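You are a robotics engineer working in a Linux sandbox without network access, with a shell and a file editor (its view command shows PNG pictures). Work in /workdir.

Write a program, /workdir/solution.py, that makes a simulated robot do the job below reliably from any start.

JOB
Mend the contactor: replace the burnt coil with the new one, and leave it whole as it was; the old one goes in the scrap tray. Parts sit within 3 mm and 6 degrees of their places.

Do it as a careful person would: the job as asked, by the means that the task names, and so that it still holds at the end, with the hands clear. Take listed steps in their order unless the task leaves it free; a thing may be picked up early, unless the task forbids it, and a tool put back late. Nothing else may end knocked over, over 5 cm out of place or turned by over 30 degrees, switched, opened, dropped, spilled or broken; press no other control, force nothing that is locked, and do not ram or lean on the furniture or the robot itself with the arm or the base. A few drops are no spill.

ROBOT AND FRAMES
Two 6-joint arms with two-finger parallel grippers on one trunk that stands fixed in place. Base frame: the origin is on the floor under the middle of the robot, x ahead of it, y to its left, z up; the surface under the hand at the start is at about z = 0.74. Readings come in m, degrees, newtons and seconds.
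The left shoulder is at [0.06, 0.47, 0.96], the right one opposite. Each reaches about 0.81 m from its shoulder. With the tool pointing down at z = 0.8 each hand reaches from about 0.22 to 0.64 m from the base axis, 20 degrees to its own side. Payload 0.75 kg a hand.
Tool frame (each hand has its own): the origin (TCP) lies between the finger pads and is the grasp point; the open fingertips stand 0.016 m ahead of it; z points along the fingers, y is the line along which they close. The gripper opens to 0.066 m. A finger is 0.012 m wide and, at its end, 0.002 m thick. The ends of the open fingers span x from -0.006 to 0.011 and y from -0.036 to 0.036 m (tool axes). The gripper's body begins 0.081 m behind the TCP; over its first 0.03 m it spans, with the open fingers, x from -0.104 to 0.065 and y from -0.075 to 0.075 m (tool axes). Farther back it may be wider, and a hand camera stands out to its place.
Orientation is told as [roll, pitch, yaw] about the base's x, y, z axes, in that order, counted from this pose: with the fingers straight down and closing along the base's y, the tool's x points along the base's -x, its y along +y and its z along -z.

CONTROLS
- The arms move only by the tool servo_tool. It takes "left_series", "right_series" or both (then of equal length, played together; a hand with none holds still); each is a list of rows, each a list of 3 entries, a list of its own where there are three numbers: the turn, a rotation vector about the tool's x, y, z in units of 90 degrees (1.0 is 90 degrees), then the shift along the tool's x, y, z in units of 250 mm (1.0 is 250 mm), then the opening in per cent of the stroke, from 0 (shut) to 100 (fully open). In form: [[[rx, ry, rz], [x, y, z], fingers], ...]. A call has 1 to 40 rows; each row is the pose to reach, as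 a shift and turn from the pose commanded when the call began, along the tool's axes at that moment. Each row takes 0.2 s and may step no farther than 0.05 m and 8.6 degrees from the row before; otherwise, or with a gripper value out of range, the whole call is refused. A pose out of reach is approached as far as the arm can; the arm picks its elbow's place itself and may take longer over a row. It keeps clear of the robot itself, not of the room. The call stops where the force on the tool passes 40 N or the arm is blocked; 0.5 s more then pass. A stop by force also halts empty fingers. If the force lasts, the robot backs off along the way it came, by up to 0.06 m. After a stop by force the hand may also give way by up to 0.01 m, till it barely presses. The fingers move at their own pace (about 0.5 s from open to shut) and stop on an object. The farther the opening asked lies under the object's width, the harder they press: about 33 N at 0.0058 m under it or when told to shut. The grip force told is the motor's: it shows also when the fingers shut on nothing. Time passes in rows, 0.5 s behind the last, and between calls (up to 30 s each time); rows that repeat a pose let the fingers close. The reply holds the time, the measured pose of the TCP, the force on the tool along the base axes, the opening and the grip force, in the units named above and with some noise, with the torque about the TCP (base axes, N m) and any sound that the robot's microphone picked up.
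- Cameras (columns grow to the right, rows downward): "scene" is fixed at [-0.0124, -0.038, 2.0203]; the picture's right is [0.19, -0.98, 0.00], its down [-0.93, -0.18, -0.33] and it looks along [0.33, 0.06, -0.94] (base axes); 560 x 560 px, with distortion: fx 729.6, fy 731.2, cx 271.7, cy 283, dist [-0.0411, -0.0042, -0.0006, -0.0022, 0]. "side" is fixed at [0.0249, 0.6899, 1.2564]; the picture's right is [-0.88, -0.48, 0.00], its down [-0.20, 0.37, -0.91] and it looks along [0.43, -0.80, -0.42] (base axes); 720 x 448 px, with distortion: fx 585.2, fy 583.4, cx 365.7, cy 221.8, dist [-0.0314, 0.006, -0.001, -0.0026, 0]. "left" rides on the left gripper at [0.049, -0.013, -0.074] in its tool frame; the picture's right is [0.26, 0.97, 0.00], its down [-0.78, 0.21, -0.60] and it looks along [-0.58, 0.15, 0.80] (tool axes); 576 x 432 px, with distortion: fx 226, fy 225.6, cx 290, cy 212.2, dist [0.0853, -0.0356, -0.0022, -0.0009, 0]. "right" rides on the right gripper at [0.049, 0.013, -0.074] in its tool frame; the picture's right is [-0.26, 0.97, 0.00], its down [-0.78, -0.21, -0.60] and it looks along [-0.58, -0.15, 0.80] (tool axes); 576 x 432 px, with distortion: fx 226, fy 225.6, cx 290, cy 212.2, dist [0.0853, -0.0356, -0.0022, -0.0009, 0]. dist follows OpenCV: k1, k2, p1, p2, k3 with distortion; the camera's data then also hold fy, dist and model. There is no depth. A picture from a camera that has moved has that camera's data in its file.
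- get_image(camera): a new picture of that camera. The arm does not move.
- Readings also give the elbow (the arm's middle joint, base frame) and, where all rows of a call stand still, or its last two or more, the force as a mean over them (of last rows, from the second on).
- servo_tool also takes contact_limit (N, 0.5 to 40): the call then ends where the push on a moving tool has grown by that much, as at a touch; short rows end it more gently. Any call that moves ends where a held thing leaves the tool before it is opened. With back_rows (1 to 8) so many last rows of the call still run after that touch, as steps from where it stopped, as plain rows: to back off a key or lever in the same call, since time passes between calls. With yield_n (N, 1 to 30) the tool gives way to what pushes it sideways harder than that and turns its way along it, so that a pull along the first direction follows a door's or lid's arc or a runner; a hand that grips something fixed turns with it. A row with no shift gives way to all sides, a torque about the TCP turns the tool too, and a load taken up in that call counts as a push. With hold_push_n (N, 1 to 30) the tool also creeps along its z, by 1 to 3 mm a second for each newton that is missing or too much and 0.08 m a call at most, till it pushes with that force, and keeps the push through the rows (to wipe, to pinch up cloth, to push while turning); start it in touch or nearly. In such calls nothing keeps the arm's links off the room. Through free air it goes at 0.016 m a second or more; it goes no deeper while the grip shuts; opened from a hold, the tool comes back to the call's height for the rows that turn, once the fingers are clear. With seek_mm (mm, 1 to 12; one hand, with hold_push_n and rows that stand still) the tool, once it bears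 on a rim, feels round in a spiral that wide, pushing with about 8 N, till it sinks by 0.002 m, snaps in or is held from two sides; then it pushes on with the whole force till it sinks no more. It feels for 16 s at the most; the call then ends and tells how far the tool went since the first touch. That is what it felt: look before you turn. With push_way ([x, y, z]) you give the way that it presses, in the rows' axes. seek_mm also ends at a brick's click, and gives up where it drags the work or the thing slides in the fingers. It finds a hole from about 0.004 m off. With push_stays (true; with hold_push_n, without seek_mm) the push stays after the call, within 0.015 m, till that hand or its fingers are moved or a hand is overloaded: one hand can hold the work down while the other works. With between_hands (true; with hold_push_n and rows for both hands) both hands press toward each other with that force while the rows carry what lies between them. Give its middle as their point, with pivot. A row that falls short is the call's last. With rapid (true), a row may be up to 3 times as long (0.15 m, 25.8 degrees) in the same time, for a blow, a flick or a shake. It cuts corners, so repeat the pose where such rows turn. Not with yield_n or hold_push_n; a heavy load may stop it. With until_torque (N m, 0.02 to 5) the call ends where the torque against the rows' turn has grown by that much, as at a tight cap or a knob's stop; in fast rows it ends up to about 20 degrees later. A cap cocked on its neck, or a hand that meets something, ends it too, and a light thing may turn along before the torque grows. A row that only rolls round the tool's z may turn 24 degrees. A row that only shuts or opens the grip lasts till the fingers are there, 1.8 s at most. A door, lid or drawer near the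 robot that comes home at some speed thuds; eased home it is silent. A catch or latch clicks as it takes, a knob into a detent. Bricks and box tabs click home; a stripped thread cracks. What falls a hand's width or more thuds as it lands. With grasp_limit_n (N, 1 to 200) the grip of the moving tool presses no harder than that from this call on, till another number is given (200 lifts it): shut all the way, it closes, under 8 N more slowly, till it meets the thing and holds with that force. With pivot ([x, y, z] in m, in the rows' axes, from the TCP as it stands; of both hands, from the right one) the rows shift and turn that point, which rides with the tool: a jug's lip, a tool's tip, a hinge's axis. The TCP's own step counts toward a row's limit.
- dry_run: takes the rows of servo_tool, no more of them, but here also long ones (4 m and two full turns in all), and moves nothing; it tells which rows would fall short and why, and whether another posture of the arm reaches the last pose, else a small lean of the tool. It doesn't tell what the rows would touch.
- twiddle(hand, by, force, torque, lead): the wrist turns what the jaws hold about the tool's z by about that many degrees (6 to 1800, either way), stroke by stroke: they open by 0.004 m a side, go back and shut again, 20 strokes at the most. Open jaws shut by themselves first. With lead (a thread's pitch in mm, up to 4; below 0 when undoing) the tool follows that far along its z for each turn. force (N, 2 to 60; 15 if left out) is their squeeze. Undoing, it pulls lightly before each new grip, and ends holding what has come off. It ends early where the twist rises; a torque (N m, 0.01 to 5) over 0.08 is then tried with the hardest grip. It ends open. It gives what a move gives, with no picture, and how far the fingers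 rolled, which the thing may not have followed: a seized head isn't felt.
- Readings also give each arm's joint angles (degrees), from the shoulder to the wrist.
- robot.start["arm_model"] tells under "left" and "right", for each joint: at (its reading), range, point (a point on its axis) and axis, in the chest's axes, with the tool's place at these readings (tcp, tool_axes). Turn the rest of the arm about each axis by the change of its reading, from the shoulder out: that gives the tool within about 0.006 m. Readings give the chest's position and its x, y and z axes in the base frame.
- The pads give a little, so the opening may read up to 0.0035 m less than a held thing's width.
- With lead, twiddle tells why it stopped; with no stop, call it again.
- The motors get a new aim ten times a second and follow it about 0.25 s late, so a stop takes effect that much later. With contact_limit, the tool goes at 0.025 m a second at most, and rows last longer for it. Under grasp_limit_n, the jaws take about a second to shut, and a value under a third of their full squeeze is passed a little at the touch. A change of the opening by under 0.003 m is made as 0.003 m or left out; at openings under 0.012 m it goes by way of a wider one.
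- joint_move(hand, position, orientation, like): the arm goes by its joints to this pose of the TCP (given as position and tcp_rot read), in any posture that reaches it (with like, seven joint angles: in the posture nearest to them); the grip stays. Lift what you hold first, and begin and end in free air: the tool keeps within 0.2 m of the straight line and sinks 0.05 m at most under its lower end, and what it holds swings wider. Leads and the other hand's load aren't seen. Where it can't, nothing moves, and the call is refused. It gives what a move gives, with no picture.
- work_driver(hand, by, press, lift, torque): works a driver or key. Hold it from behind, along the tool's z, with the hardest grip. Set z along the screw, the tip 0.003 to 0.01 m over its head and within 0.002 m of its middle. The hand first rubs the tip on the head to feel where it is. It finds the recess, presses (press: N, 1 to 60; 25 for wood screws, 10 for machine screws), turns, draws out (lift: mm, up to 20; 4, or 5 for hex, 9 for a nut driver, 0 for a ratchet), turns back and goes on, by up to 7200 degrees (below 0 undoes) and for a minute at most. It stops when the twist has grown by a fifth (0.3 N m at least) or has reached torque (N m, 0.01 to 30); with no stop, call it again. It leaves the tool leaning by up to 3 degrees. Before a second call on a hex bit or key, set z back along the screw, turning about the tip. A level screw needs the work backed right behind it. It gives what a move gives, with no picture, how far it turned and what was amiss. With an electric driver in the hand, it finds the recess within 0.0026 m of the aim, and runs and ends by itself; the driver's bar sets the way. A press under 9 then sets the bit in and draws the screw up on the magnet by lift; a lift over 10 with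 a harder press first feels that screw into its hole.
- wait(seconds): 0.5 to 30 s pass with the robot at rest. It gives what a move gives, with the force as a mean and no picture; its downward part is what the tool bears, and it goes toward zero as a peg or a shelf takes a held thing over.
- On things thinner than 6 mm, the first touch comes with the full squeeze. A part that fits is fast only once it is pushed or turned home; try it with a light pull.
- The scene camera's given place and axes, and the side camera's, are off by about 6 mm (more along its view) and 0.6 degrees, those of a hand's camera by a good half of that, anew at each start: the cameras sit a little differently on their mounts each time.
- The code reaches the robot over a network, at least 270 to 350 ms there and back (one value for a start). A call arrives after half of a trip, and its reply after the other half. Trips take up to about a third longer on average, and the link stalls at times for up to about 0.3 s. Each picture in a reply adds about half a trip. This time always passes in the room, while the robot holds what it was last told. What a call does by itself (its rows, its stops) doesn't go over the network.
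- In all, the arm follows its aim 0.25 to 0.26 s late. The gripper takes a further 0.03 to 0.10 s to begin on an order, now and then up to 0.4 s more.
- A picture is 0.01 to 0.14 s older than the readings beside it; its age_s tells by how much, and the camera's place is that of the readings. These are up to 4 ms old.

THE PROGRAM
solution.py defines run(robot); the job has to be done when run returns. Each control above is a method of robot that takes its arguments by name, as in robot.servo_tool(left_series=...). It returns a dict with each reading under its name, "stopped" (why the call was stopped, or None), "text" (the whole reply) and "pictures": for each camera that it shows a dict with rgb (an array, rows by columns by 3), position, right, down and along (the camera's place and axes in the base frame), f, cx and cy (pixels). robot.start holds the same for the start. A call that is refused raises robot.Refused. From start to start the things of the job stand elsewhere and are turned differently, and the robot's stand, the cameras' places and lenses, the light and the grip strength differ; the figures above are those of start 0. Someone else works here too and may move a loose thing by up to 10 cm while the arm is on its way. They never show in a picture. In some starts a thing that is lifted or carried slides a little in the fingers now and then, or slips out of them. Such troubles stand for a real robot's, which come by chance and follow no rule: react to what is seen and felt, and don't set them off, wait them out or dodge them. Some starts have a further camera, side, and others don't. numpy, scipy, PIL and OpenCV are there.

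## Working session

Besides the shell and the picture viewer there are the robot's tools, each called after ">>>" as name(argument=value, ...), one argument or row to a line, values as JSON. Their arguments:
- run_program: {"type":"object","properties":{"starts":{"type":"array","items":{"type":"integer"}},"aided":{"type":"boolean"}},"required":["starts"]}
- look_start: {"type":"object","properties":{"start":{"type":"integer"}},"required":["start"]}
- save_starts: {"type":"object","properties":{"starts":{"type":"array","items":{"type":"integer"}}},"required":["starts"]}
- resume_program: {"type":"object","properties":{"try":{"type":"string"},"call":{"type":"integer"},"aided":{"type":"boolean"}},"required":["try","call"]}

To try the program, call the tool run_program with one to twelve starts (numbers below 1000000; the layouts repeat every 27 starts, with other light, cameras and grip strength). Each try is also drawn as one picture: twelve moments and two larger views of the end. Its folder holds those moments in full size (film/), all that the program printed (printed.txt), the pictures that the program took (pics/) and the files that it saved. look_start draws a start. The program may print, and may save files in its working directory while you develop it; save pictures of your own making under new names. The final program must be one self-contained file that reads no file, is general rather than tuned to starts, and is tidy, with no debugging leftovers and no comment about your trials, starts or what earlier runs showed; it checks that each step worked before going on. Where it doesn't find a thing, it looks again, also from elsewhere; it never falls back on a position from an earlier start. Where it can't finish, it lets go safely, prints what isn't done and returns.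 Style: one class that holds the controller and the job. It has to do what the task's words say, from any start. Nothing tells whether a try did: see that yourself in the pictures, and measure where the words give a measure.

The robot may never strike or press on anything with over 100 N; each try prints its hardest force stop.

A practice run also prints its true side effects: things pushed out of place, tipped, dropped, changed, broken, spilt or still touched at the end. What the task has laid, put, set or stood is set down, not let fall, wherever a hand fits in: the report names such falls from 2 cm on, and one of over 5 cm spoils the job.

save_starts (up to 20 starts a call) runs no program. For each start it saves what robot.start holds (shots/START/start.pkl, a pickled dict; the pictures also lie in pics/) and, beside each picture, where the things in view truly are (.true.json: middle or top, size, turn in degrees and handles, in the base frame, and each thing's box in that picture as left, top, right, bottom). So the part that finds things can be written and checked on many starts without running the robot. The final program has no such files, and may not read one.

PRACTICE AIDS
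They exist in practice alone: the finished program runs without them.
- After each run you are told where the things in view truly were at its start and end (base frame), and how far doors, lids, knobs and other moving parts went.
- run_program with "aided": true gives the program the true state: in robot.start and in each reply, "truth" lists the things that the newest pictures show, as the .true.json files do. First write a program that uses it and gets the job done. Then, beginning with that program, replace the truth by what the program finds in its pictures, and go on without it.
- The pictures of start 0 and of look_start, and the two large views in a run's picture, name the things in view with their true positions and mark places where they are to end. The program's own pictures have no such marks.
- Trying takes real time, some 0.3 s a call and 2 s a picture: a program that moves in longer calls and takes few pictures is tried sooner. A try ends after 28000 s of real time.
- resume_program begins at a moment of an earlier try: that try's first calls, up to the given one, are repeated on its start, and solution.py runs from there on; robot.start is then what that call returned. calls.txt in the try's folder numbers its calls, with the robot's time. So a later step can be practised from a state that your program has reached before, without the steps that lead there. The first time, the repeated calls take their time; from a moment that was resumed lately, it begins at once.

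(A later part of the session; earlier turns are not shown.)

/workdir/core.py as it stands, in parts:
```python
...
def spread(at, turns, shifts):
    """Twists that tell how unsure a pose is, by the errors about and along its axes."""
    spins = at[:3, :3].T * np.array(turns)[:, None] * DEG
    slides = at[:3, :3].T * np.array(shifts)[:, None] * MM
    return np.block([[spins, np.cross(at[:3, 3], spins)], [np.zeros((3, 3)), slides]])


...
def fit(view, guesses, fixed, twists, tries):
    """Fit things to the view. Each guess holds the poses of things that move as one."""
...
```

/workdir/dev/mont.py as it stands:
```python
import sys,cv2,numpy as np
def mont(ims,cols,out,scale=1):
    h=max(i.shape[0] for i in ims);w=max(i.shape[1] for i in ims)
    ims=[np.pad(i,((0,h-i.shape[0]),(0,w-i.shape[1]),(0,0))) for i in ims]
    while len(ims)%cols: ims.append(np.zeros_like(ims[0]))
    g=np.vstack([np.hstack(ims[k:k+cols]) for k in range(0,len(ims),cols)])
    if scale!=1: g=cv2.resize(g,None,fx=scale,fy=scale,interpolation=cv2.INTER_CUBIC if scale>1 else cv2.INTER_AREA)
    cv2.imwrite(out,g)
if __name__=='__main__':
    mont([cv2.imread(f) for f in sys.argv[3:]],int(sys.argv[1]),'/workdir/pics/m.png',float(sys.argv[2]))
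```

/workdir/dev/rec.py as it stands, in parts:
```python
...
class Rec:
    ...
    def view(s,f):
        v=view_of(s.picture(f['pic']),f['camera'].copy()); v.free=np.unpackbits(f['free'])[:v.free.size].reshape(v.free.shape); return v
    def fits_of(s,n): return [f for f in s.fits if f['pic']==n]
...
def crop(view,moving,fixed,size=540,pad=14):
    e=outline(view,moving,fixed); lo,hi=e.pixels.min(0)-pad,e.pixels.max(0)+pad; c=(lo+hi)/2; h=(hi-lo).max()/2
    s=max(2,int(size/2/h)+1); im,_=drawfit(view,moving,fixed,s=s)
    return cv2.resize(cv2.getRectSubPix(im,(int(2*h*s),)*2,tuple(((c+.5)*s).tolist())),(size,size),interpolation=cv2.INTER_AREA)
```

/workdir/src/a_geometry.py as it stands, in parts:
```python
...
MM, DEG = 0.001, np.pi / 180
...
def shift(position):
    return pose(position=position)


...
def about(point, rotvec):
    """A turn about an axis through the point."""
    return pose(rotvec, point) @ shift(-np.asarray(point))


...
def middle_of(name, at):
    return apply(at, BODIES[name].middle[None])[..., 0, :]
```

View /workdir/pics/m.png

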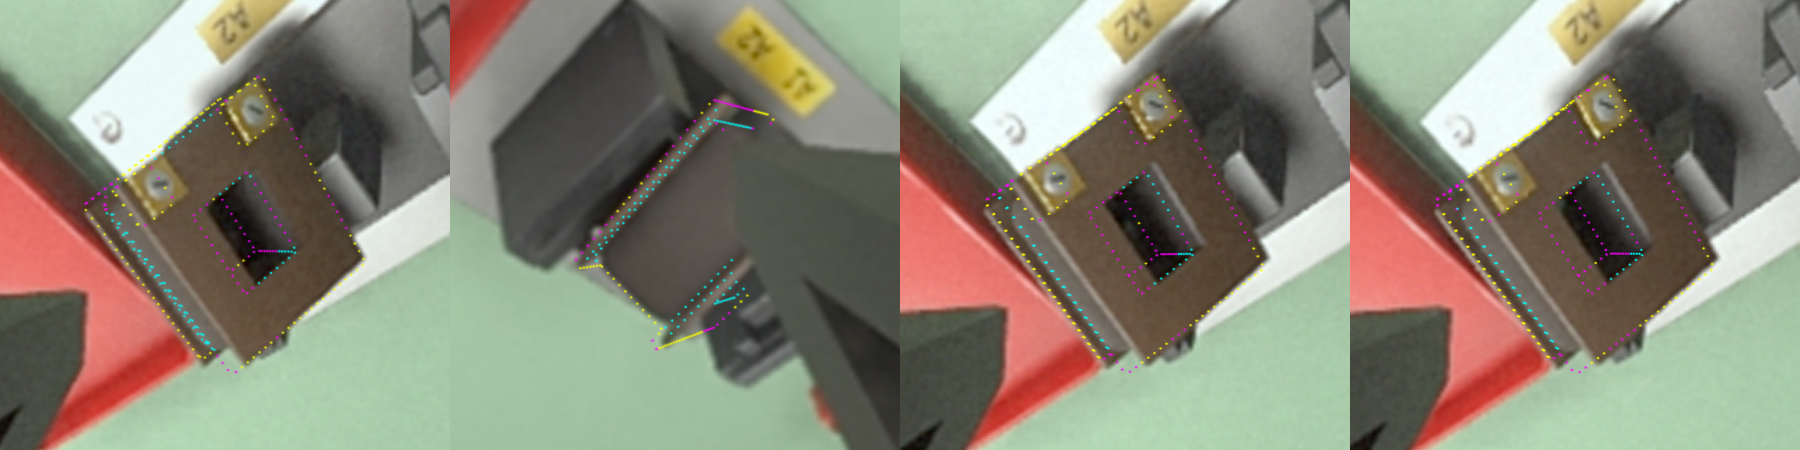

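```bash
cd /workdir && cat > dev/pol.py <<'EOF'
exec(open('/workdir/dev/rec.py').read())
def polish(view,name,at,others,dice,n=300,rot=10):
    for r in (rot,rot/2):
        mid=middle_of(name,at)
        G=about(mid,dice.normal(size=(n,3))*r*DEG)@at; G[0]=at
        G=shift(dice.normal(size=(n,3))*r*.3*MM*(np.arange(n)>0)[:,None])@G
        g=fit(view,[{name:p} for p in G],others,spread(shift(mid),(4,4,4),(4,4,4)),1); at=g.poses[name]
        print(f' -> {g.score:.2f}/{g.size:.0f} ev {g.evidence:.0f}',middle_of(name,at)*1000,at[2,:3],end='')
    return g
ims=[]
for run,pics in eval(sys.argv[1]):
    R=Rec(run)
    for p in pics:
        f=[f for f in R.fits_of(p) if len(f['guesses'])>300][0]; v=R.view(f); name=list(f['found']['poses'])[0]; t0=time.time()
        print(run,p,round(f['found']['score'],2),end='')
        g=polish(v,name,f['found']['poses'][name],f['fixed'],np.random.default_rng(p)); print(f' {time.time()-t0:.0f}s',flush=True)
        ims.append(crop(v,g.poses,f['fixed'],360,pad=20))
mont(ims,5,sys.argv[2])
EOF
(OMP_NUM_THREADS=1 python3 dev/pol.py "[('042_start157',[16,21,33,38,50])]" pics/m1.png >/tmp/a.txt & OMP_NUM_THREADS=1 python3 dev/pol.py "[('039_start121',[1,6,23,40,57,74,108,109,139,151])]" pics/m2.png > /tmp/b.txt; wait); cat /tmp/a.txt /tmp/b.txt; python3 -c "
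import cv2,numpy as np
cv2.imwrite('pics/m.png',np.vstack([cv2.imread('pics/m1.png'),cv2.imread('pics/m2.png')]))"
```

```text
042_start157 16 0.49 -> 0.67/284 ev 73 [381.81  29.45 804.67] [ 0.22 -0.76  0.61] -> 0.66/285 ev 74 [381.72  29.54 804.89] [ 0.22 -0.76  0.61] 8s
042_start157 21 0.47 -> 0.57/89 ev 15 [381.37  28.49 805.11] [ 0.14 -0.72  0.68] -> 0.58/96 ev 17 [379.24  27.49 806.48] [ 0.06 -0.72  0.69] 5s
042_start157 33 0.52 -> 0.70/251 ev 73 [383.1   28.72 802.71] [ 0.26 -0.75  0.61] -> 0.71/242 ev 73 [382.21  29.31 804.44] [ 0.23 -0.76  0.61] 8s
042_start157 38 0.41 -> 0.65/117 ev 28 [381.53  25.36 808.33] [ 0.25 -0.71  0.66] -> 0.64/120 ev 29 [379.7   24.21 809.32] [ 0.19 -0.73  0.66] 6s
042_start157 50 0.51 -> 0.68/250 ev 68 [383.15  28.71 802.65] [ 0.25 -0.75  0.62] -> 0.69/243 ev 69 [382.33  29.09 804.25] [ 0.22 -0.77  0.6 ] 8s
039_start121 1 0.41 -> 0.43/143 ev 4 [552.1   98.14 788.87] [0.25 0.22 0.94] -> 0.48/146 ev 11 [552.24  98.38 789.65] [0.16 0.23 0.96] 7s
039_start121 6 0.56 -> 0.60/299 ev 54 [500.78  40.74 775.51] [-0.56  0.43 -0.7 ] -> 0.60/297 ev 57 [500.29  40.53 774.97] [-0.56  0.4  -0.72] 6s
039_start121 23 0.41 -> 0.42/374 ev 5 [508.14 102.04 780.5 ] [-0.07 -0.38  0.92] -> 0.43/367 ev 10 [508.83 101.22 778.18] [-0.06 -0.38  0.92] 8s
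039_start121 40 0.51 -> 0.55/175 ev 25 [562.34  71.27 772.92] [-0.67 -0.1   0.74] -> 0.59/176 ev 32 [562.65  70.35 771.72] [-0.7  -0.01  0.72] 7s
039_start121 57 0.52 -> 0.62/175 ev 38 [560.66  71.72 774.19] [-0.72  0.02  0.7 ] -> 0.65/173 ev 42 [561.87  70.64 772.32] [-0.71  0.02  0.7 ] 7s
039_start121 74 0.53 -> 0.66/146 ev 37 [561.74  72.23 771.75] [ 0.72  0.02 -0.69] -> 0.69/146 ev 42 [562.21  71.83 770.84] [ 0.71  0.03 -0.71] 7s
039_start121 108 0.52 -> 0.51/185 ev 20 [526.97 190.77 796.05] [-0.77  0.32  0.55] -> 0.54/187 ev 24 [527.46 191.53 795.3 ] [-0.74  0.37  0.55] 7s
039_start121 109 0.48 -> 0.52/472 ev 55 [521.81 221.39 811.49] [0.24 0.05 0.97] -> 0.53/472 ev 63 [521.78 221.38 811.61] [0.24 0.05 0.97] 8s
039_start121 139 0.47 -> 0.47/384 ev 25 [522.07 219.64 809.41] [0.29 0.18 0.94] -> 0.53/399 ev 51 [522.83 221.53 806.89] [0.29 0.07 0.96] 8s
039_start121 151 0.55 -> 0.60/316 ev 62 [524.9  218.64 800.66] [-0.29  0.36 -0.89] -> 0.60/315 ev 62 [525.01 218.66 800.33] [-0.29  0.36 -0.89] 8s
```

View /workdir/pics/m.png

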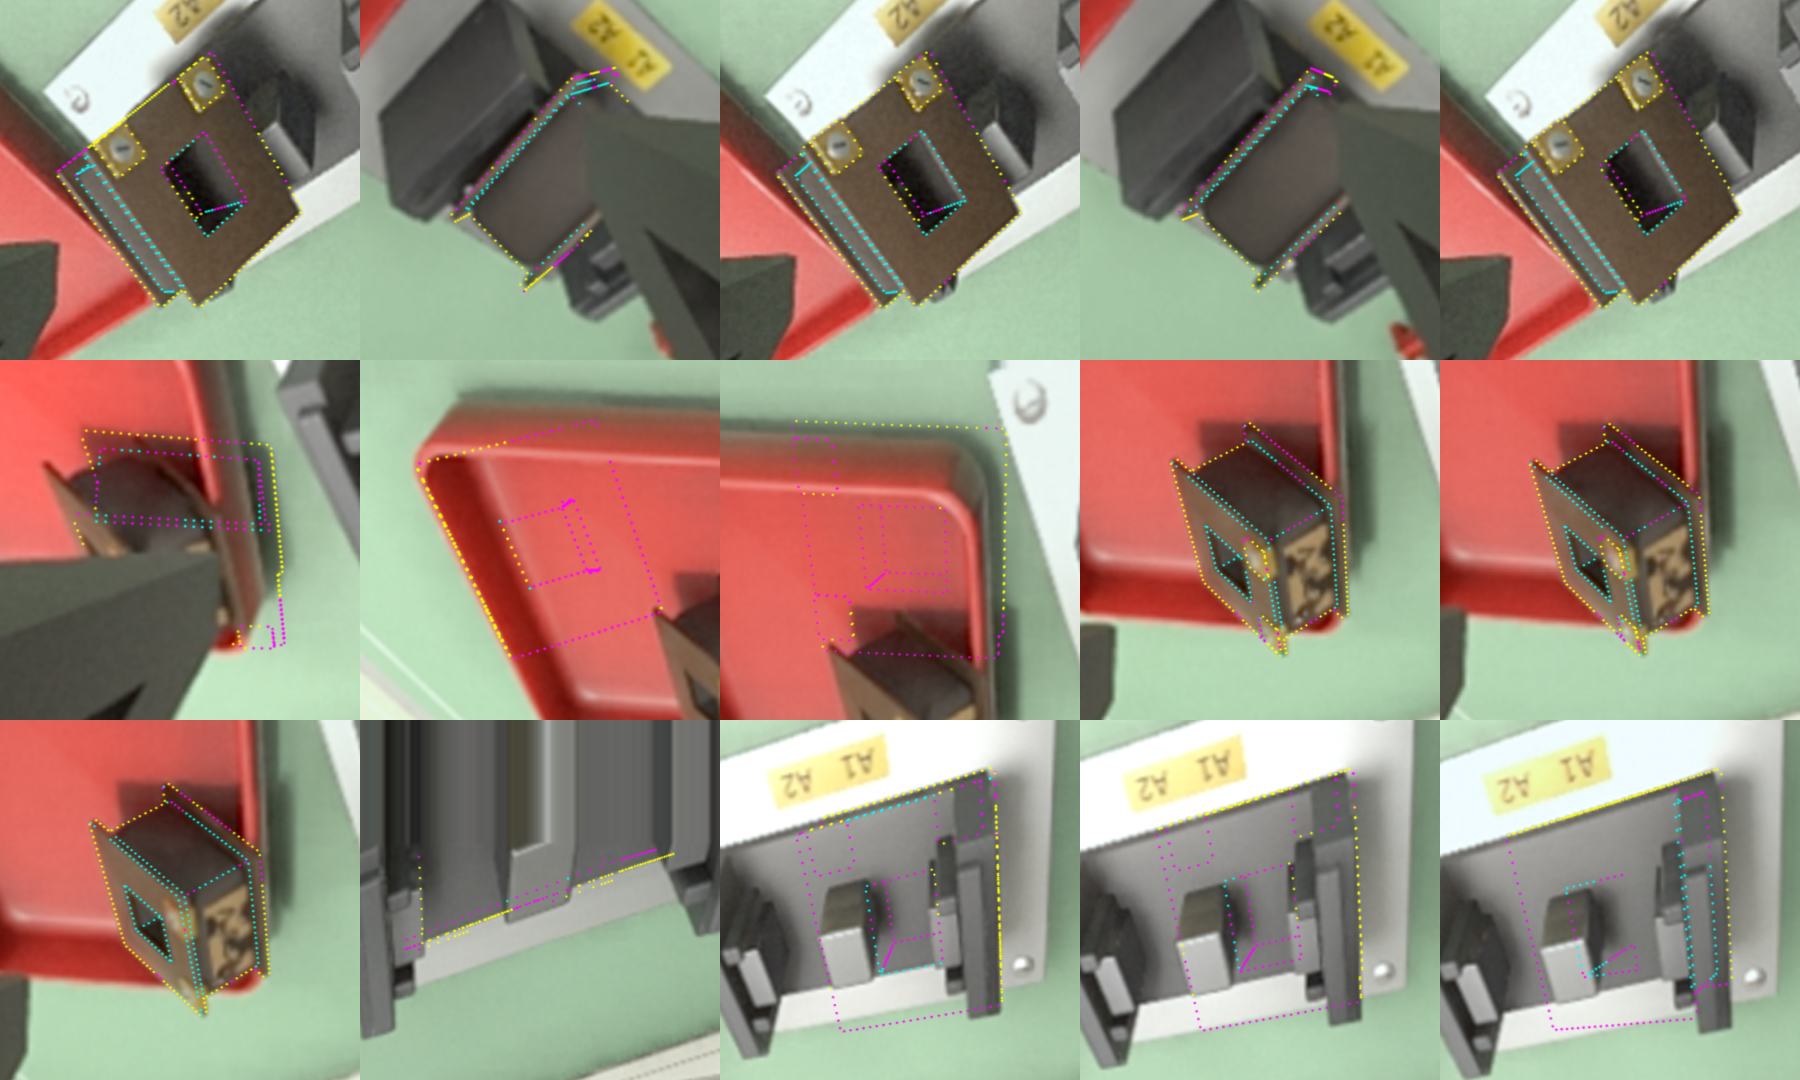

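```bash
cd /workdir && grep -v '^     mv\|mount' runs/042_start154/log.txt | awk '/PLAN carrier->seat/{f=1} f' | grep -v '^   fit' | head -44 | cut -c1-210; grep 'PLAN carrier->aside' runs/042_start154/log.txt | cut -c1-200
```

```text
t=349 call 163 p34 PLAN carrier->seat left via=aside up=[-1.  0.  0.]>[-1.  0.  0.] from [237.1  201.2  775.45] lean -10 span 0.381 roll 37 to [494.21 145.97 775.45] lean -10 span 0.478 roll -139
  t=372 descend touch=True e=[-0.39 -0.79  6.76] F=[-7.3, 12.6, 22.6]
Trouble: the carrier does not let the fingers down beside it.
  t=385 p37 SEARCH carrier 0.24/140 [232.9  209.55] up=[0. 0. 1.]; 0.18/141 [233.15 186.73] up=[0. 0. 1.]; 0.17/140 [233.6  224.76] up=[0. 0. 1.];
  t=390 p38 SEARCH carrier 0.54/156 [227.07 211.38] up=[1. 0. 0.]; 0.55/155 [227.1  211.28] up=[1. 0. 0.]; 0.54/157 [227.07 211.54] up=[1. 0. 0.]; 0.39/40 [373.47 -74.74] up=[0. 1. 0.];
  t=400 p39 SEARCH carrier 0.54/160 [227.46 210.96] up=[1. 0. 0.]; 0.52/160 [227.44 211.08] up=[1. 0. 0.]; 0.53/157 [227.59 210.75] up=[1. 0. 0.]; 0.40/41 [373.61 -75.16] up=[0. 1. 0.];
  t=411 p40 SEARCH carrier 0.54/172 [227.95 211.62] up=[1. 0. 0.]; 0.56/172 [227.81 211.68] up=[1. 0. 0.]; 0.54/170 [228.03 211.65] up=[1. 0. 0.]; 0.26/48 [369.81 -79.05] up=[0. 1. 0.];
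  t=422 p41 SEARCH carrier 0.55/156 [226.85 207.66] up=[1. 0. 0.]; 0.55/157 [226.92 207.38] up=[1. 0. 0.]; 0.55/155 [226.67 208.03] up=[1. 0. 0.]; 0.43/38 [373.95 -75.11] up=[0. 1. 0.];
  t=431 SEATED? carrier [-137.96  161.04  -36.  ] [ 1.15 84.8   3.05]
  t=431 p43 PERCH carrier [230.03 207.58 756.  ] 0.65
t=431 call 193 p44 PLAN carrier->seat left via=aside up=[-1.   0.   0.1]>[-1.  0.  0.] from [230.47 212.79 778.6 ] lean 12 span 0.300 roll 64 to [505.79 142.81 776.15] lean 15 span 0.573 roll 63
Trouble: the carrier is not where it was expected.
  t=488 p45 SEARCH carrier 0.24/140 [233.02 209.76] up=[0. 0. 1.]; 0.18/141 [233.25 186.83] up=[0. 0. 1.]; 0.16/140 [233.35 224.64] up=[0. 0. 1.];
  t=493 p46 SEARCH carrier 0.55/179 [224.32 210.95] up=[1. 0. 0.]; 0.50/152 [224.36 210.89] up=[1. 0. 0.]; 0.46/163 [224.48 207.67] up=[1. 0. 0.]; 0.28/82 [366.93 -80.3 ] up=[ 0. -1.  0.];
  t=503 p47 SEARCH carrier 0.56/169 [226.88 210.9 ] up=[-1.  0.  0.]; 0.56/169 [226.92 210.88] up=[-1.  0.  0.]; 0.51/165 [224.39 210.59] up=[1. 0. 0.]; 0.29/59 [349.51 -86.04] up=[ 0. -1.  0.];
  t=513 p48 SEARCH carrier 0.52/162 [224.54 208.53] up=[1. 0. 0.]; 0.49/166 [224.49 211.58] up=[1. 0. 0.]; 0.50/164 [224.53 211.5 ] up=[1. 0. 0.]; 0.31/83 [367.12 -81.53] up=[ 0. -1.  0.];
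  t=524 p49 SEARCH carrier 0.57/159 [223.23 207.38] up=[1. 0. 0.]; 0.54/160 [223.27 207.17] up=[1. 0. 0.]; 0.56/159 [223.15 207.59] up=[1. 0. 0.]; 0.20/41 [371.47 -89.15] up=[0. 1. 0.];
  t=533 SEATED? carrier [-137.87  161.11  -35.96] [-118.56    2.26 -130.99]
  t=533 p51 PERCH carrier [226.56 210.87 757.91] 0.64
t=533 call 211 p52 PLAN carrier->seat left via=aside up=[-1.   0.1  0.1]>[-1.  0.  0.] from [230.36 212.62 778.79] lean 12 span 0.300 roll 62 to [505.79 142.81 776.15] lean 15 span 0.573 roll 63
Trouble: the carrier is not where it was expected.
  t=589 p53 SEARCH carrier 0.25/140 [232.97 209.55] up=[0. 0. 1.]; 0.18/141 [232.98 186.73] up=[0. 0. 1.]; 0.19/152 [230.57 222.56] up=[0. 0. 1.];
  t=594 p54 SEARCH carrier 0.53/154 [223.86 211.13] up=[1. 0. 0.]; 0.52/154 [223.86 211.07] up=[1. 0. 0.]; 0.52/155 [223.95 211.09] up=[1. 0. 0.]; 0.36/51 [344.05 -85.32] up=[ 0. -1.  0.];
  t=604 p55 SEARCH carrier 0.56/169 [226.12 211.33] up=[-1.  0.  0.]; 0.56/169 [226.1  211.26] up=[-1.  0.  0.]; 0.50/141 [226.13 211.18] up=[-1.  0.  0.]; 0.16/40 [345.65 -88.26] up=[ 0. -1.  0.];
  t=613 p56 SEARCH carrier 0.53/163 [224.5  212.26] up=[1. 0. 0.]; 0.53/165 [224.48 212.35] up=[1. 0. 0.]; 0.52/163 [224.54 212.39] up=[1. 0. 0.]; 0.16/48 [374.36 -96.11] up=[-1.  0.  0.];
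  t=623 p57 SEARCH carrier 0.54/160 [223.16 207.34] up=[1. 0. 0.]; 0.52/161 [223.22 207.09] up=[1. 0. 0.]; 0.53/160 [223.13 207.54] up=[1. 0. 0.]; 0.23/47 [ 374.73 -100.14] up=[-1.  0.  0.];
  t=633 SEATED? carrier [-138.31  161.56  -35.36] [ 0.41 84.4   2.29]
  t=633 p59 PERCH carrier [226.64 210.94 758.04] 0.68
t=633 call 229 p60 PLAN carrier->seat left via=aside up=[-1.   0.   0.1]>[-1.  0.  0.] from [229.97 213.65 779.3 ] lean 13 span 0.296 roll 66 to [505.79 142.81 776.15] lean 15 span 0.573 roll 63
Trouble: the carrier is not where it was expected.
  t=685 p61 SEARCH carrier 0.25/140 [233.17 209.81] up=[0. 0. 1.]; 0.18/141 [232.96 186.79] up=[0. 0. 1.]; 0.17/140 [233.48 224.83] up=[0. 0. 1.];
  t=690 p62 SEARCH carrier 0.51/154 [223.82 210.91] up=[1. 0. 0.]; 0.51/154 [223.86 210.87] up=[1. 0. 0.]; 0.50/155 [223.9  210.99] up=[1. 0. 0.]; 0.27/84 [346.92 -93.47] up=[0. 1. 0.];
  t=699 p63 SEARCH carrier 0.52/166 [223.75 210.67] up=[1. 0. 0.]; 0.52/165 [223.81 210.61] up=[1. 0. 0.]; 0.52/166 [223.77 210.71] up=[1. 0. 0.]; 0.29/93 [346.01 -90.28] up=[ 0. -1.  0.];
  t=706 p64 SEARCH carrier 0.52/160 [223.88 208.81] up=[1. 0. 0.]; 0.50/164 [223.66 212.16] up=[1. 0. 0.]; 0.50/162 [223.76 212.17] up=[1. 0. 0.]; 0.16/48 [372.58 -93.91] up=[-1.  0.  0.];
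  t=713 p65 SEARCH carrier 0.54/160 [222.74 207.14] up=[1. 0. 0.]; 0.55/159 [222.68 207.29] up=[1. 0. 0.]; 0.53/160 [222.85 206.83] up=[1. 0. 0.]; 0.24/46 [ 376.01 -100.84] up=[-1.  0.  0.];
  t=719 SEATED? carrier [-138.42  160.99  -35.56] [-2.5  84.03 -0.58]
  t=719 p67 PERCH carrier [226.21 211.39 758.61] 0.55
  t=749 p68 PERCH carrier [353.46  48.76 803.  ] 0.00
t=749 call 249 p69 PLAN carrier->seat left via=aside up=[-1.  -0.   0.1]>[-1.  0.  0.] from [229.9  205.66 778.61] lean -8 span 0.356 roll 33 to [494.21 145.97 775.45] lean -10 span 0.478 roll -138
Trouble: the carrier is not where it was expected.
  t=783 p72 SEARCH carrier 0.25/140 [233.11 209.57] up=[0. 0. 1.]; 0.18/141 [233.2  186.68] up=[0. 0. 1.]; 0.17/140 [233.59 224.73] up=[0. 0. 1.];
  t=788 p73 SEARCH carrier 0.57/180 [223.81 210.88] up=[1. 0. 0.]; 0.50/154 [223.76 210.82] up=[1. 0. 0.]; 0.49/154 [223.82 210.85] up=[1. 0. 0.]; 0.19/45 [372.46 -93.26] up=[-1.  0.  0.];
  t=795 p74 SEARCH carrier 0.54/157 [223.01 211.28] up=[1. 0. 0.]; 0.54/156 [222.98 211.31] up=[1. 0. 0.]; 0.53/156 [223.09 211.29] up=[1. 0. 0.]; 0.28/80 [363.45 -79.57] up=[ 0. -1.  0.];
  t=801 p75 SEARCH carrier 0.52/162 [224.01 208.53] up=[1. 0. 0.]; 0.53/162 [224.07 208.5 ] up=[1. 0. 0.]; 0.50/163 [223.96 211.93] up=[1. 0. 0.]; 0.29/62 [348.98 -87.25] up=[ 0. -1.  0.];
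t=53 call 25 p5 PLAN carrier->aside left via=aside up=[0. 0. 1.]>[0. 0. 1.] from [353.45  46.26 817.  ] lean -0 span 0.519 roll 32 to [299.98 217.5  764.  ] lean -0 span 0.348 roll 41
```

```bash
cd /workdir && grep -v '^     mv\|mount' runs/042_start160/log.txt | awk '/PLAN armature->seat/{f=1} f' | grep -v '^   fit' | head -40 | cut -c1-210; grep 'PLAN .*->aside' runs/042_start160/log.txt | cut -c1-200
```

```text
t=369 call 189 p35 PLAN armature->seat left via=seat up=[0. 0. 1.]>[0. 0. 1.] from [362.35 318.63 764.16] lean 10 span 0.324 roll 84 to [502.67 153.43 810.26] lean 10 span 0.527 roll 61
  t=381 descend touch=False e=[-0.03 -0.18  0.4 ] F=[-0.2, -0.5, 5.3]
  t=382 grip 19.5 F=[2.2, 0.4, 7.2] skew=[ 0.57 -4.66 -1.64] off=[0.37 1.26 1.46]
  t=387 call 200 HEARD None STOP stopped in row 5 (left hand): the held thing left the tool; the commanded pose is now the measured one F=[3.1, -1.4, 1.5] w=0.0
Trouble: the armature left the fingers.
  t=399 p38 SEARCH armature 0.65/86 [360.23 297.93] up=[0. 0. 1.]; 0.64/86 [360.26 297.14] up=[0. 0. 1.]; 0.51/80 [600.95 -54.53] up=[0. 0. 1.];
  t=403 p39 SEARCH armature 0.67/179 [365.57 293.31] up=[0. 0. 1.]; 0.66/179 [365.7  293.31] up=[0. 0. 1.]; 0.61/193 [363.32 293.29] up=[1. 0. 0.];
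  t=412 p40 SEARCH armature 0.76/164 [450.91 439.76] up=[0. 0. 1.]; 0.75/163 [452.15 441.43] up=[0. 0. 1.]; 0.79/21 [361.86 267.29] up=[0. 1. 0.];
Trouble: the armature can't be taken as it lies.
  t=432 p41 SEARCH armature 0.65/86 [360.14 297.85] up=[0. 0. 1.]; 0.66/86 [360.2  297.05] up=[0. 0. 1.]; 0.52/80 [612.18 -56.62] up=[0. 0. 1.];
  t=436 p42 SEARCH armature 0.68/181 [366.12 294.12] up=[0. 0. 1.]; 0.68/181 [366.18 294.11] up=[0. 0. 1.]; 0.60/194 [363.81 294.22] up=[1. 0. 0.];
  t=447 p43 SEARCH armature 0.66/122 [547.46 445.08] up=[ 0.  0. -1.]; 0.57/142 [773.54 305.06] up=[ 0. -1.  0.]; 0.55/132 [685.99 324.94] up=[ 0. -1.  0.];
  t=455 p44 SEARCH armature 0.67/182 [366.28 293.67] up=[0. 0. 1.]; 0.66/182 [366.4  293.65] up=[0. 0. 1.]; 0.60/195 [364.   293.79] up=[1. 0. 0.];
t=455 call 222 p45 PLAN armature->seat left via=seat up=[0. 0. 1.]>[0. 0. 1.] from [366.09 294.78 764.16] lean 10 span 0.336 roll 77 to [502.67 153.43 810.26] lean 10 span 0.527 roll 60
Trouble: the armature is not where it was expected.
  t=481 p48 SEARCH armature 0.64/86 [360.14 297.8 ] up=[0. 0. 1.]; 0.65/86 [360.23 297.1 ] up=[0. 0. 1.]; 0.50/77 [613.54 -56.89] up=[0. 0. 1.];
  t=485 p49 SEARCH armature 0.67/181 [365.13 294.03] up=[0. 0. 1.]; 0.67/181 [365.16 294.06] up=[0. 0. 1.]; 0.59/195 [362.81 294.24] up=[1. 0. 0.];
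  t=494 p50 SEARCH armature 0.61/203 [363.64 293.96] up=[1. 0. 0.]; 0.65/188 [365.97 293.88] up=[0. 0. 1.]; 0.61/203 [363.74 293.94] up=[1. 0. 0.];
  t=503 p51 SEARCH armature 0.67/181 [365.99 293.01] up=[0. 0. 1.]; 0.67/181 [366.13 292.97] up=[0. 0. 1.]; 0.60/194 [363.89 293.19] up=[1. 0. 0.];
t=503 call 240 p52 PLAN armature->seat left via=seat up=[0. 0. 1.]>[0. 0. 1.] from [365.97 293.67 764.16] lean 10 span 0.336 roll 77 to [502.67 153.43 810.26] lean 10 span 0.527 roll 60
Trouble: the armature is not where it was expected.
  t=528 p54 SEARCH armature 0.64/86 [360.19 297.85] up=[0. 0. 1.]; 0.61/86 [359.84 297.12] up=[0. 0. 1.]; 0.52/80 [600.3  -54.38] up=[0. 0. 1.];
  t=532 p55 SEARCH armature 0.68/180 [365.65 293.34] up=[0. 0. 1.]; 0.68/180 [365.71 293.38] up=[0. 0. 1.]; 0.60/193 [363.47 293.53] up=[1. 0. 0.];
  t=541 p56 SEARCH armature 0.65/187 [365.93 293.33] up=[0. 0. 1.]; 0.66/186 [365.87 293.42] up=[0. 0. 1.]; 0.60/201 [363.65 293.53] up=[1. 0. 0.];
  t=550 p57 SEARCH armature 0.60/195 [363.93 293.6 ] up=[1. 0. 0.]; 0.65/182 [366.   293.48] up=[0. 0. 1.]; 0.60/195 [363.93 293.56] up=[1. 0. 0.];
t=550 call 256 p58 PLAN armature->seat left via=seat up=[0. 0. 1.]>[0. 0. 1.] from [365.62 294.   764.16] lean 10 span 0.336 roll 77 to [502.67 153.43 810.26] lean 10 span 0.527 roll 60
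Trouble: the armature is not where it was expected.
  t=575 p60 SEARCH armature 0.61/86 [360.19 297.91] up=[0. 0. 1.]; 0.61/86 [360.   297.17] up=[0. 0. 1.]; 0.53/80 [613.37 -56.83] up=[0. 0. 1.];
  t=580 p61 SEARCH armature 0.68/181 [366.57 294.65] up=[0. 0. 1.]; 0.67/181 [366.66 294.67] up=[0. 0. 1.]; 0.61/193 [364.39 294.56] up=[1. 0. 0.];
  t=589 p62 SEARCH armature 0.66/186 [365.75 293.61] up=[0. 0. 1.]; 0.66/186 [365.83 293.61] up=[0. 0. 1.]; 0.62/200 [363.36 293.85] up=[1. 0. 0.];
  t=598 p63 SEARCH armature 0.67/181 [365.66 293.56] up=[0. 0. 1.]; 0.61/189 [361.92 293.35] up=[0. 0. 1.]; 0.60/195 [363.31 293.76] up=[1. 0. 0.];
t=598 call 272 p64 PLAN armature->seat left via=seat up=[0. 0. 1.]>[0. 0. 1.] from [366.54 295.32 764.16] lean 10 span 0.336 roll 78 to [502.67 153.43 810.26] lean 10 span 0.527 roll 60
  t=618 descend touch=True e=[ 1.03 -0.1  21.14] F=[-5.6, 5.3, 24.5]
  t=621 descend touch=False e=[ 0.63 -0.4  -0.02] F=[-5.7, 2.4, 4.7]
  t=623 grip 15.5 F=[-3.2, 0.4, 5.9] skew=[ 0.57 -4.65 -1.64] off=[0.37 1.26 1.45]
Trouble: the armature is not between the fingers.
  t=633 p66 SEARCH armature 0.64/86 [363.73 298.  ] up=[0. 0. 1.]; 0.63/86 [363.73 297.28] up=[0. 0. 1.]; 0.61/80 [616.34 -57.37] up=[0. 0. 1.];
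  t=637 p67 SEARCH armature 0.61/194 [366.96 293.93] up=[1. 0. 0.]; 0.61/195 [366.98 294.17] up=[1. 0. 0.]; 0.66/60 [263.02 142.55] up=[ 0.  0. -1.];
  t=647 p68 SEARCH armature 0.63/186 [369.7  294.42] up=[0. 0. 1.]; 0.63/185 [369.86 294.43] up=[0. 0. 1.]; 0.59/199 [367.59 294.42] up=[1. 0. 0.];
  t=655 p69 SEARCH armature 0.61/193 [367.08 292.74] up=[1. 0. 0.]; 0.61/193 [367.13 292.69] up=[1. 0. 0.]; 0.61/193 [367.16 292.74] up=[1. 0. 0.];
t=8 call 3 p1 PLAN cover->aside left via=aside up=[0. 0. 1.]>[0. 0. 1.] from [502.67 153.43 822.16] lean 10 span 0.528 roll 62 to [360.   160.66 770.16] lean 10 span 0.407 roll 57
t=51 call 23 p6 PLAN cover->aside left via=aside up=[-0.2 -0.1  1. ]>[0. 0. 1.] from [510.13 161.06 827.29] lean 24 span 0.541 roll 77 to [359.99 163.81 769.77] lean 20 span 0.383 roll 78
t=122 call 50 p10 PLAN carrier->aside left via=aside up=[0. 0. 1.]>[0. 0. 1.] from [502.67 153.43 817.16] lean 10 span 0.528 roll 61 to [460.   320.66 764.16] lean 10 span 0.416 roll 83
t=156 call 74 p14 PLAN armature->aside left via=aside up=[0. 0. 1.]>[0. 0. 1.] from [502.67 153.43 810.26] lean 10 span 0.527 roll 61 to [360.   320.66 764.16] lean 10 span 0.321 roll 85
```

```bash
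cd /workdir; ls; wc -l src/*.py; cat src/a_geometry.py
```

```text
__pycache__
core.py
dev
pics
runs
shots
solution.py
src
src_v009
src_v012
src_v016
src_v017
src_v020
src_v022
src_v023
src_v028
src_v033
src_v036
src_v042
start0
  178 src/a_geometry.py
  295 src/b_vision.py
  201 src/c_hand.py
  833 src/d_job.py
 1507 total
"""Mend a contactor: open it, swap its burnt coil for the new one and close it again.

Every thing is known as a set of coloured boxes. The scene camera finds the things, and the hand
cameras fit their edges to a fraction of a millimetre for each grasp and each insertion.
Lengths are in metres and angles in radians, except in the tables of shapes (millimetres).
"""
from contextlib import suppress
from types import SimpleNamespace

import cv2
import numpy as np
from scipy.spatial.transform import Rotation

MM, DEG = 0.001, np.pi / 180
TABLE = 0.74
UP = np.array([0.0, 0.0, 1.0])


# ---------------------------------------------------------------- poses (4 x 4, or stacks of them)

def pose(rotvec=(0, 0, 0), position=(0, 0, 0)):
    rotvec, position = np.broadcast_arrays(np.array(rotvec, float), np.array(position, float))
    out = np.zeros(rotvec.shape[:-1] + (4, 4))
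    turns = Rotation.from_rotvec(rotvec.reshape(-1, 3).copy()).as_matrix()
    out[..., :3, :3] = turns.reshape(rotvec.shape + (3,))
    out[..., :3, 3], out[..., 3, 3] = position, 1
    return out


def turn(axis, angle):
    return pose(np.multiply.outer(angle, np.eye(3)["xyz".index(axis)]))


def shift(position):
    return pose(position=position)


def raised(at, height, way=UP):
    return shift(np.multiply.outer(height, way)) @ at


def about(point, rotvec):
    """A turn about an axis through the point."""
    return pose(rotvec, point) @ shift(-np.asarray(point))


def inverse(at):
    return np.linalg.inv(at)


def apply(at, points):
    return points @ np.swapaxes(at[..., :3, :3], -1, -2) + at[..., None, :3, 3]


def rotvec_of(at):
    return Rotation.from_matrix(at[..., :3, :3]).as_rotvec()


def angle_between(a, b):
    return np.linalg.norm(rotvec_of(inverse(a) @ b), axis=-1)


def norm(vectors):
    return np.linalg.norm(vectors, axis=-1)


# ---------------------------------------------------------------- the things

COLOURS = dict(mat=(135, 175, 135), shade=(62, 90, 62), steel=(205, 200, 200), pale=(190, 182, 168),
               dark=(62, 60, 60), iron=(105, 102, 100), red=(175, 48, 38), copper=(150, 92, 40),
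               brass=(210, 168, 72), brown=(84, 58, 42), blue=(58, 105, 185), beige=(235, 212, 170),
               pink=(250, 135, 120), azure=(135, 165, 235))
TONES = {name: np.sqrt(np.array(rgb, np.float32) + 8) for name, rgb in COLOURS.items()}


def boxes(colour, x, y, z):
    """Boxes mirrored about x = 0 and y = 0; a span is a half width, or (inner, outer)."""
    def spans(span):
        return [(-span, span)] if np.isscalar(span) else [span, (-span[1], -span[0])]
    return [(colour, sx, sy, z) for sx in spans(x) for sy in spans(y)]


def body(parts, colours, symmetry, pinch=0.0, seat=0.0, rim=0.0, crisp=None):
    """A thing made of boxes, with points along its edges and marks on top of its brass parts.

    colours are those by which it is spotted, symmetry the number of its like turns about z, pinch
    the height of the fingertips on it, seat the height of its foot in the contactor and rim the
    height at which its foot would land if it missed its guides. Of a rounded thing, crisp picks
    the points at which an edge shows.
    """
    spans = np.array([part[1:] for part in parts], float)
    low, high = spans[..., 0], spans[..., 1]
    paint = np.array([-1] + [list(TONES).index(part[0]) for part in parts])

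    def paint_at(points):
        inside = ((points[:, None] > low) & (points[:, None] < high)).all(2)
        return paint[(inside * np.arange(1, len(parts) + 1)).max(1)]

    points, ways = [], []
    for span in spans:
        for axis in np.flatnonzero(span[:, 1] - span[:, 0] >= 3):
            count = int((span[axis, 1] - span[axis, 0]) / 2)
            way, u, v = np.roll(np.eye(3), -axis, 0)
            along = np.outer(np.linspace(*span[axis], 2 * count + 1)[1::2], way)
            for corner in [u * i + v * j for i in u @ span for j in v @ span]:
                a, b, c, d = (paint_at(along + corner + 0.06 * (i * u + j * v))
                              for i in (-1, 1) for j in (-1, 1))
                flat = (a == b) & (c == d) | (a == c) & (b == d)
                edge = ~flat & (np.min([a, b, c, d], 0) < 0) & (crisp(along + corner) if crisp else True)
                points.append((along + corner)[edge])
                ways.append(np.tile(way, (edge.sum(), 1)))
    points, first = np.unique(np.vstack(points).round(1), axis=0, return_index=True)
    half = np.array([high[:, 0].max(), high[:, 1].max(), high[:, 2].max() / 2]).round() * MM
    top = np.mgrid[0.15:0.85:4j, 0.15:0.85:4j, 1:2].reshape(3, -1, 1).T
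    marks = (low[:, None] + top * (high - low)[:, None])[[part[0] == "brass" for part in parts]]
    return SimpleNamespace(low=low * MM, high=high * MM, half=half, middle=half[2] * UP,
                           points=points * MM, ways=np.vstack(ways)[first], marks=marks.reshape(-1, 3) * MM,
                           tones=np.array([TONES[part[0]] for part in parts]), colours=colours,
                           symmetry=symmetry, pinch=pinch * MM, seat=seat * MM, rim=rim * MM)


def coil(*colours):
    """A coil; its terminals lie toward -x, as does the contactor's label."""
    colour = colours[0]
    bobbin = [box for x, y, z in ((24, 23, (0.3, 2.3)), (20.6, 19.5, (2.3, 28)), (24, 23, (28, 30)))
              for box in boxes(colour, (10.5, x), y, z) + boxes(colour, 10.5, (8.5, y), z)]
    terminals = [("brass", (-24.2, -15.1), y, (30, 31.2)) for y in ((-20, -10.2), (10.2, 20))]
    return body(bobbin + terminals, colours, 1, pinch=12, seat=12, rim=46)


BODIES = {
    "base": body(boxes("steel", 50, 70, (0, 4)) + [("brass", (-44.1, -33.4), (-20, 20), (3, 4.02))]
                 + boxes("dark", 28, 50.1, (4, 12)) + boxes("dark", 28, (39, 50.1), (12, 52))
                 + boxes("dark", 23.5, (39, 45.7), (52, 57.7))
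                 + boxes("dark", (11, 15.3), (32.5, 39), (12, 54))
                 + boxes("iron", 10, (29.3, 38), (12, 46.1)) + boxes("iron", 9.6, 7.5, (12, 46.1)),
                 ("steel", "pale"), 1),
    "cover": body(boxes("pale", 28, 50, (30, 33)) + boxes("pale", (24.5, 28), 50, (0, 30))
                  + boxes("pale", 24.5, (46.5, 50), (0, 30))
                  + [box for x in (12.1, 16.2, 20.2) for y in (9, (19, 37))
                     for box in boxes("dark", (x - 0.8, x + 0.8), y, (32, 33.02))],
                  ("steel", "pale"), 2, pinch=12, seat=52, rim=58),
    "carrier": body(boxes("red", 16, 31.3, (9, 17.5)) + boxes("red", (10.8, 16), 31.3, (0, 9))
                    + [box for y in (5, (16, 25.6)) for box in boxes("red", 16, y, (17.5, 20.49))
                       + boxes("copper", 16, y, (20.49, 20.5))],
                    ("red", "copper", "pink", "brown"), 2, pinch=6, seat=53, rim=62),
    "armature": body(boxes("shade", 9.9, 37.9, (0.3, 15.69)) + boxes("iron", 9.9, 37.9, (15.69, 15.7))
                     + [box for y in (1.8, (24.4, 28)) for box in boxes("copper", 9.92, y, (6.2, 9.8))],
                     ("iron", "dark", "steel", "pale"), 2, pinch=6, seat=46.1, rim=58),
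    "burnt coil": coil("brown", "dark"),
    "new coil": coil("blue", "azure"),
    "tray": body(boxes("red", 48, 48, (0, 4)) + boxes("red", (49.9, 50), 50, (4, 30))
                 + boxes("red", 50, (49.9, 50), (4, 30))
                 + boxes("red", (50, 54), 54, (29.9, 30)) + boxes("red", 50, (50, 54), (29.9, 30)),
                 ("red", "pink"), 4,
                 crisp=lambda p: (np.abs(p[:, :2]).min(1) < 44) & (np.abs(p[:, 2] - 15) > 14)),
}
TRAY_FLOOR = 4 * MM
# The turns and flips that leave a coil's outline much the same.
COIL_LIKES = np.array([about(15 * MM * UP, (flip, 0, 0)) @ turn("z", quarter * np.pi / 2)
                       for flip in (0, np.pi) for quarter in range(4)])


def corners(low, high):
    """The eight corners of each box."""
    picks = np.array([[i, j, k] for i in (0, 1) for j in (0, 1) for k in (0, 1)], bool)
    return np.where(picks, high[..., None, :], low[..., None, :])


def hull_of(name):
    """The corners of the box round a thing, those at its foot coming at the even places."""
    return corners(BODIES[name].middle - BODIES[name].half, BODIES[name].middle + BODIES[name].half)


def middle_of(name, at):
    return apply(at, BODIES[name].middle[None])[..., 0, :]
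```

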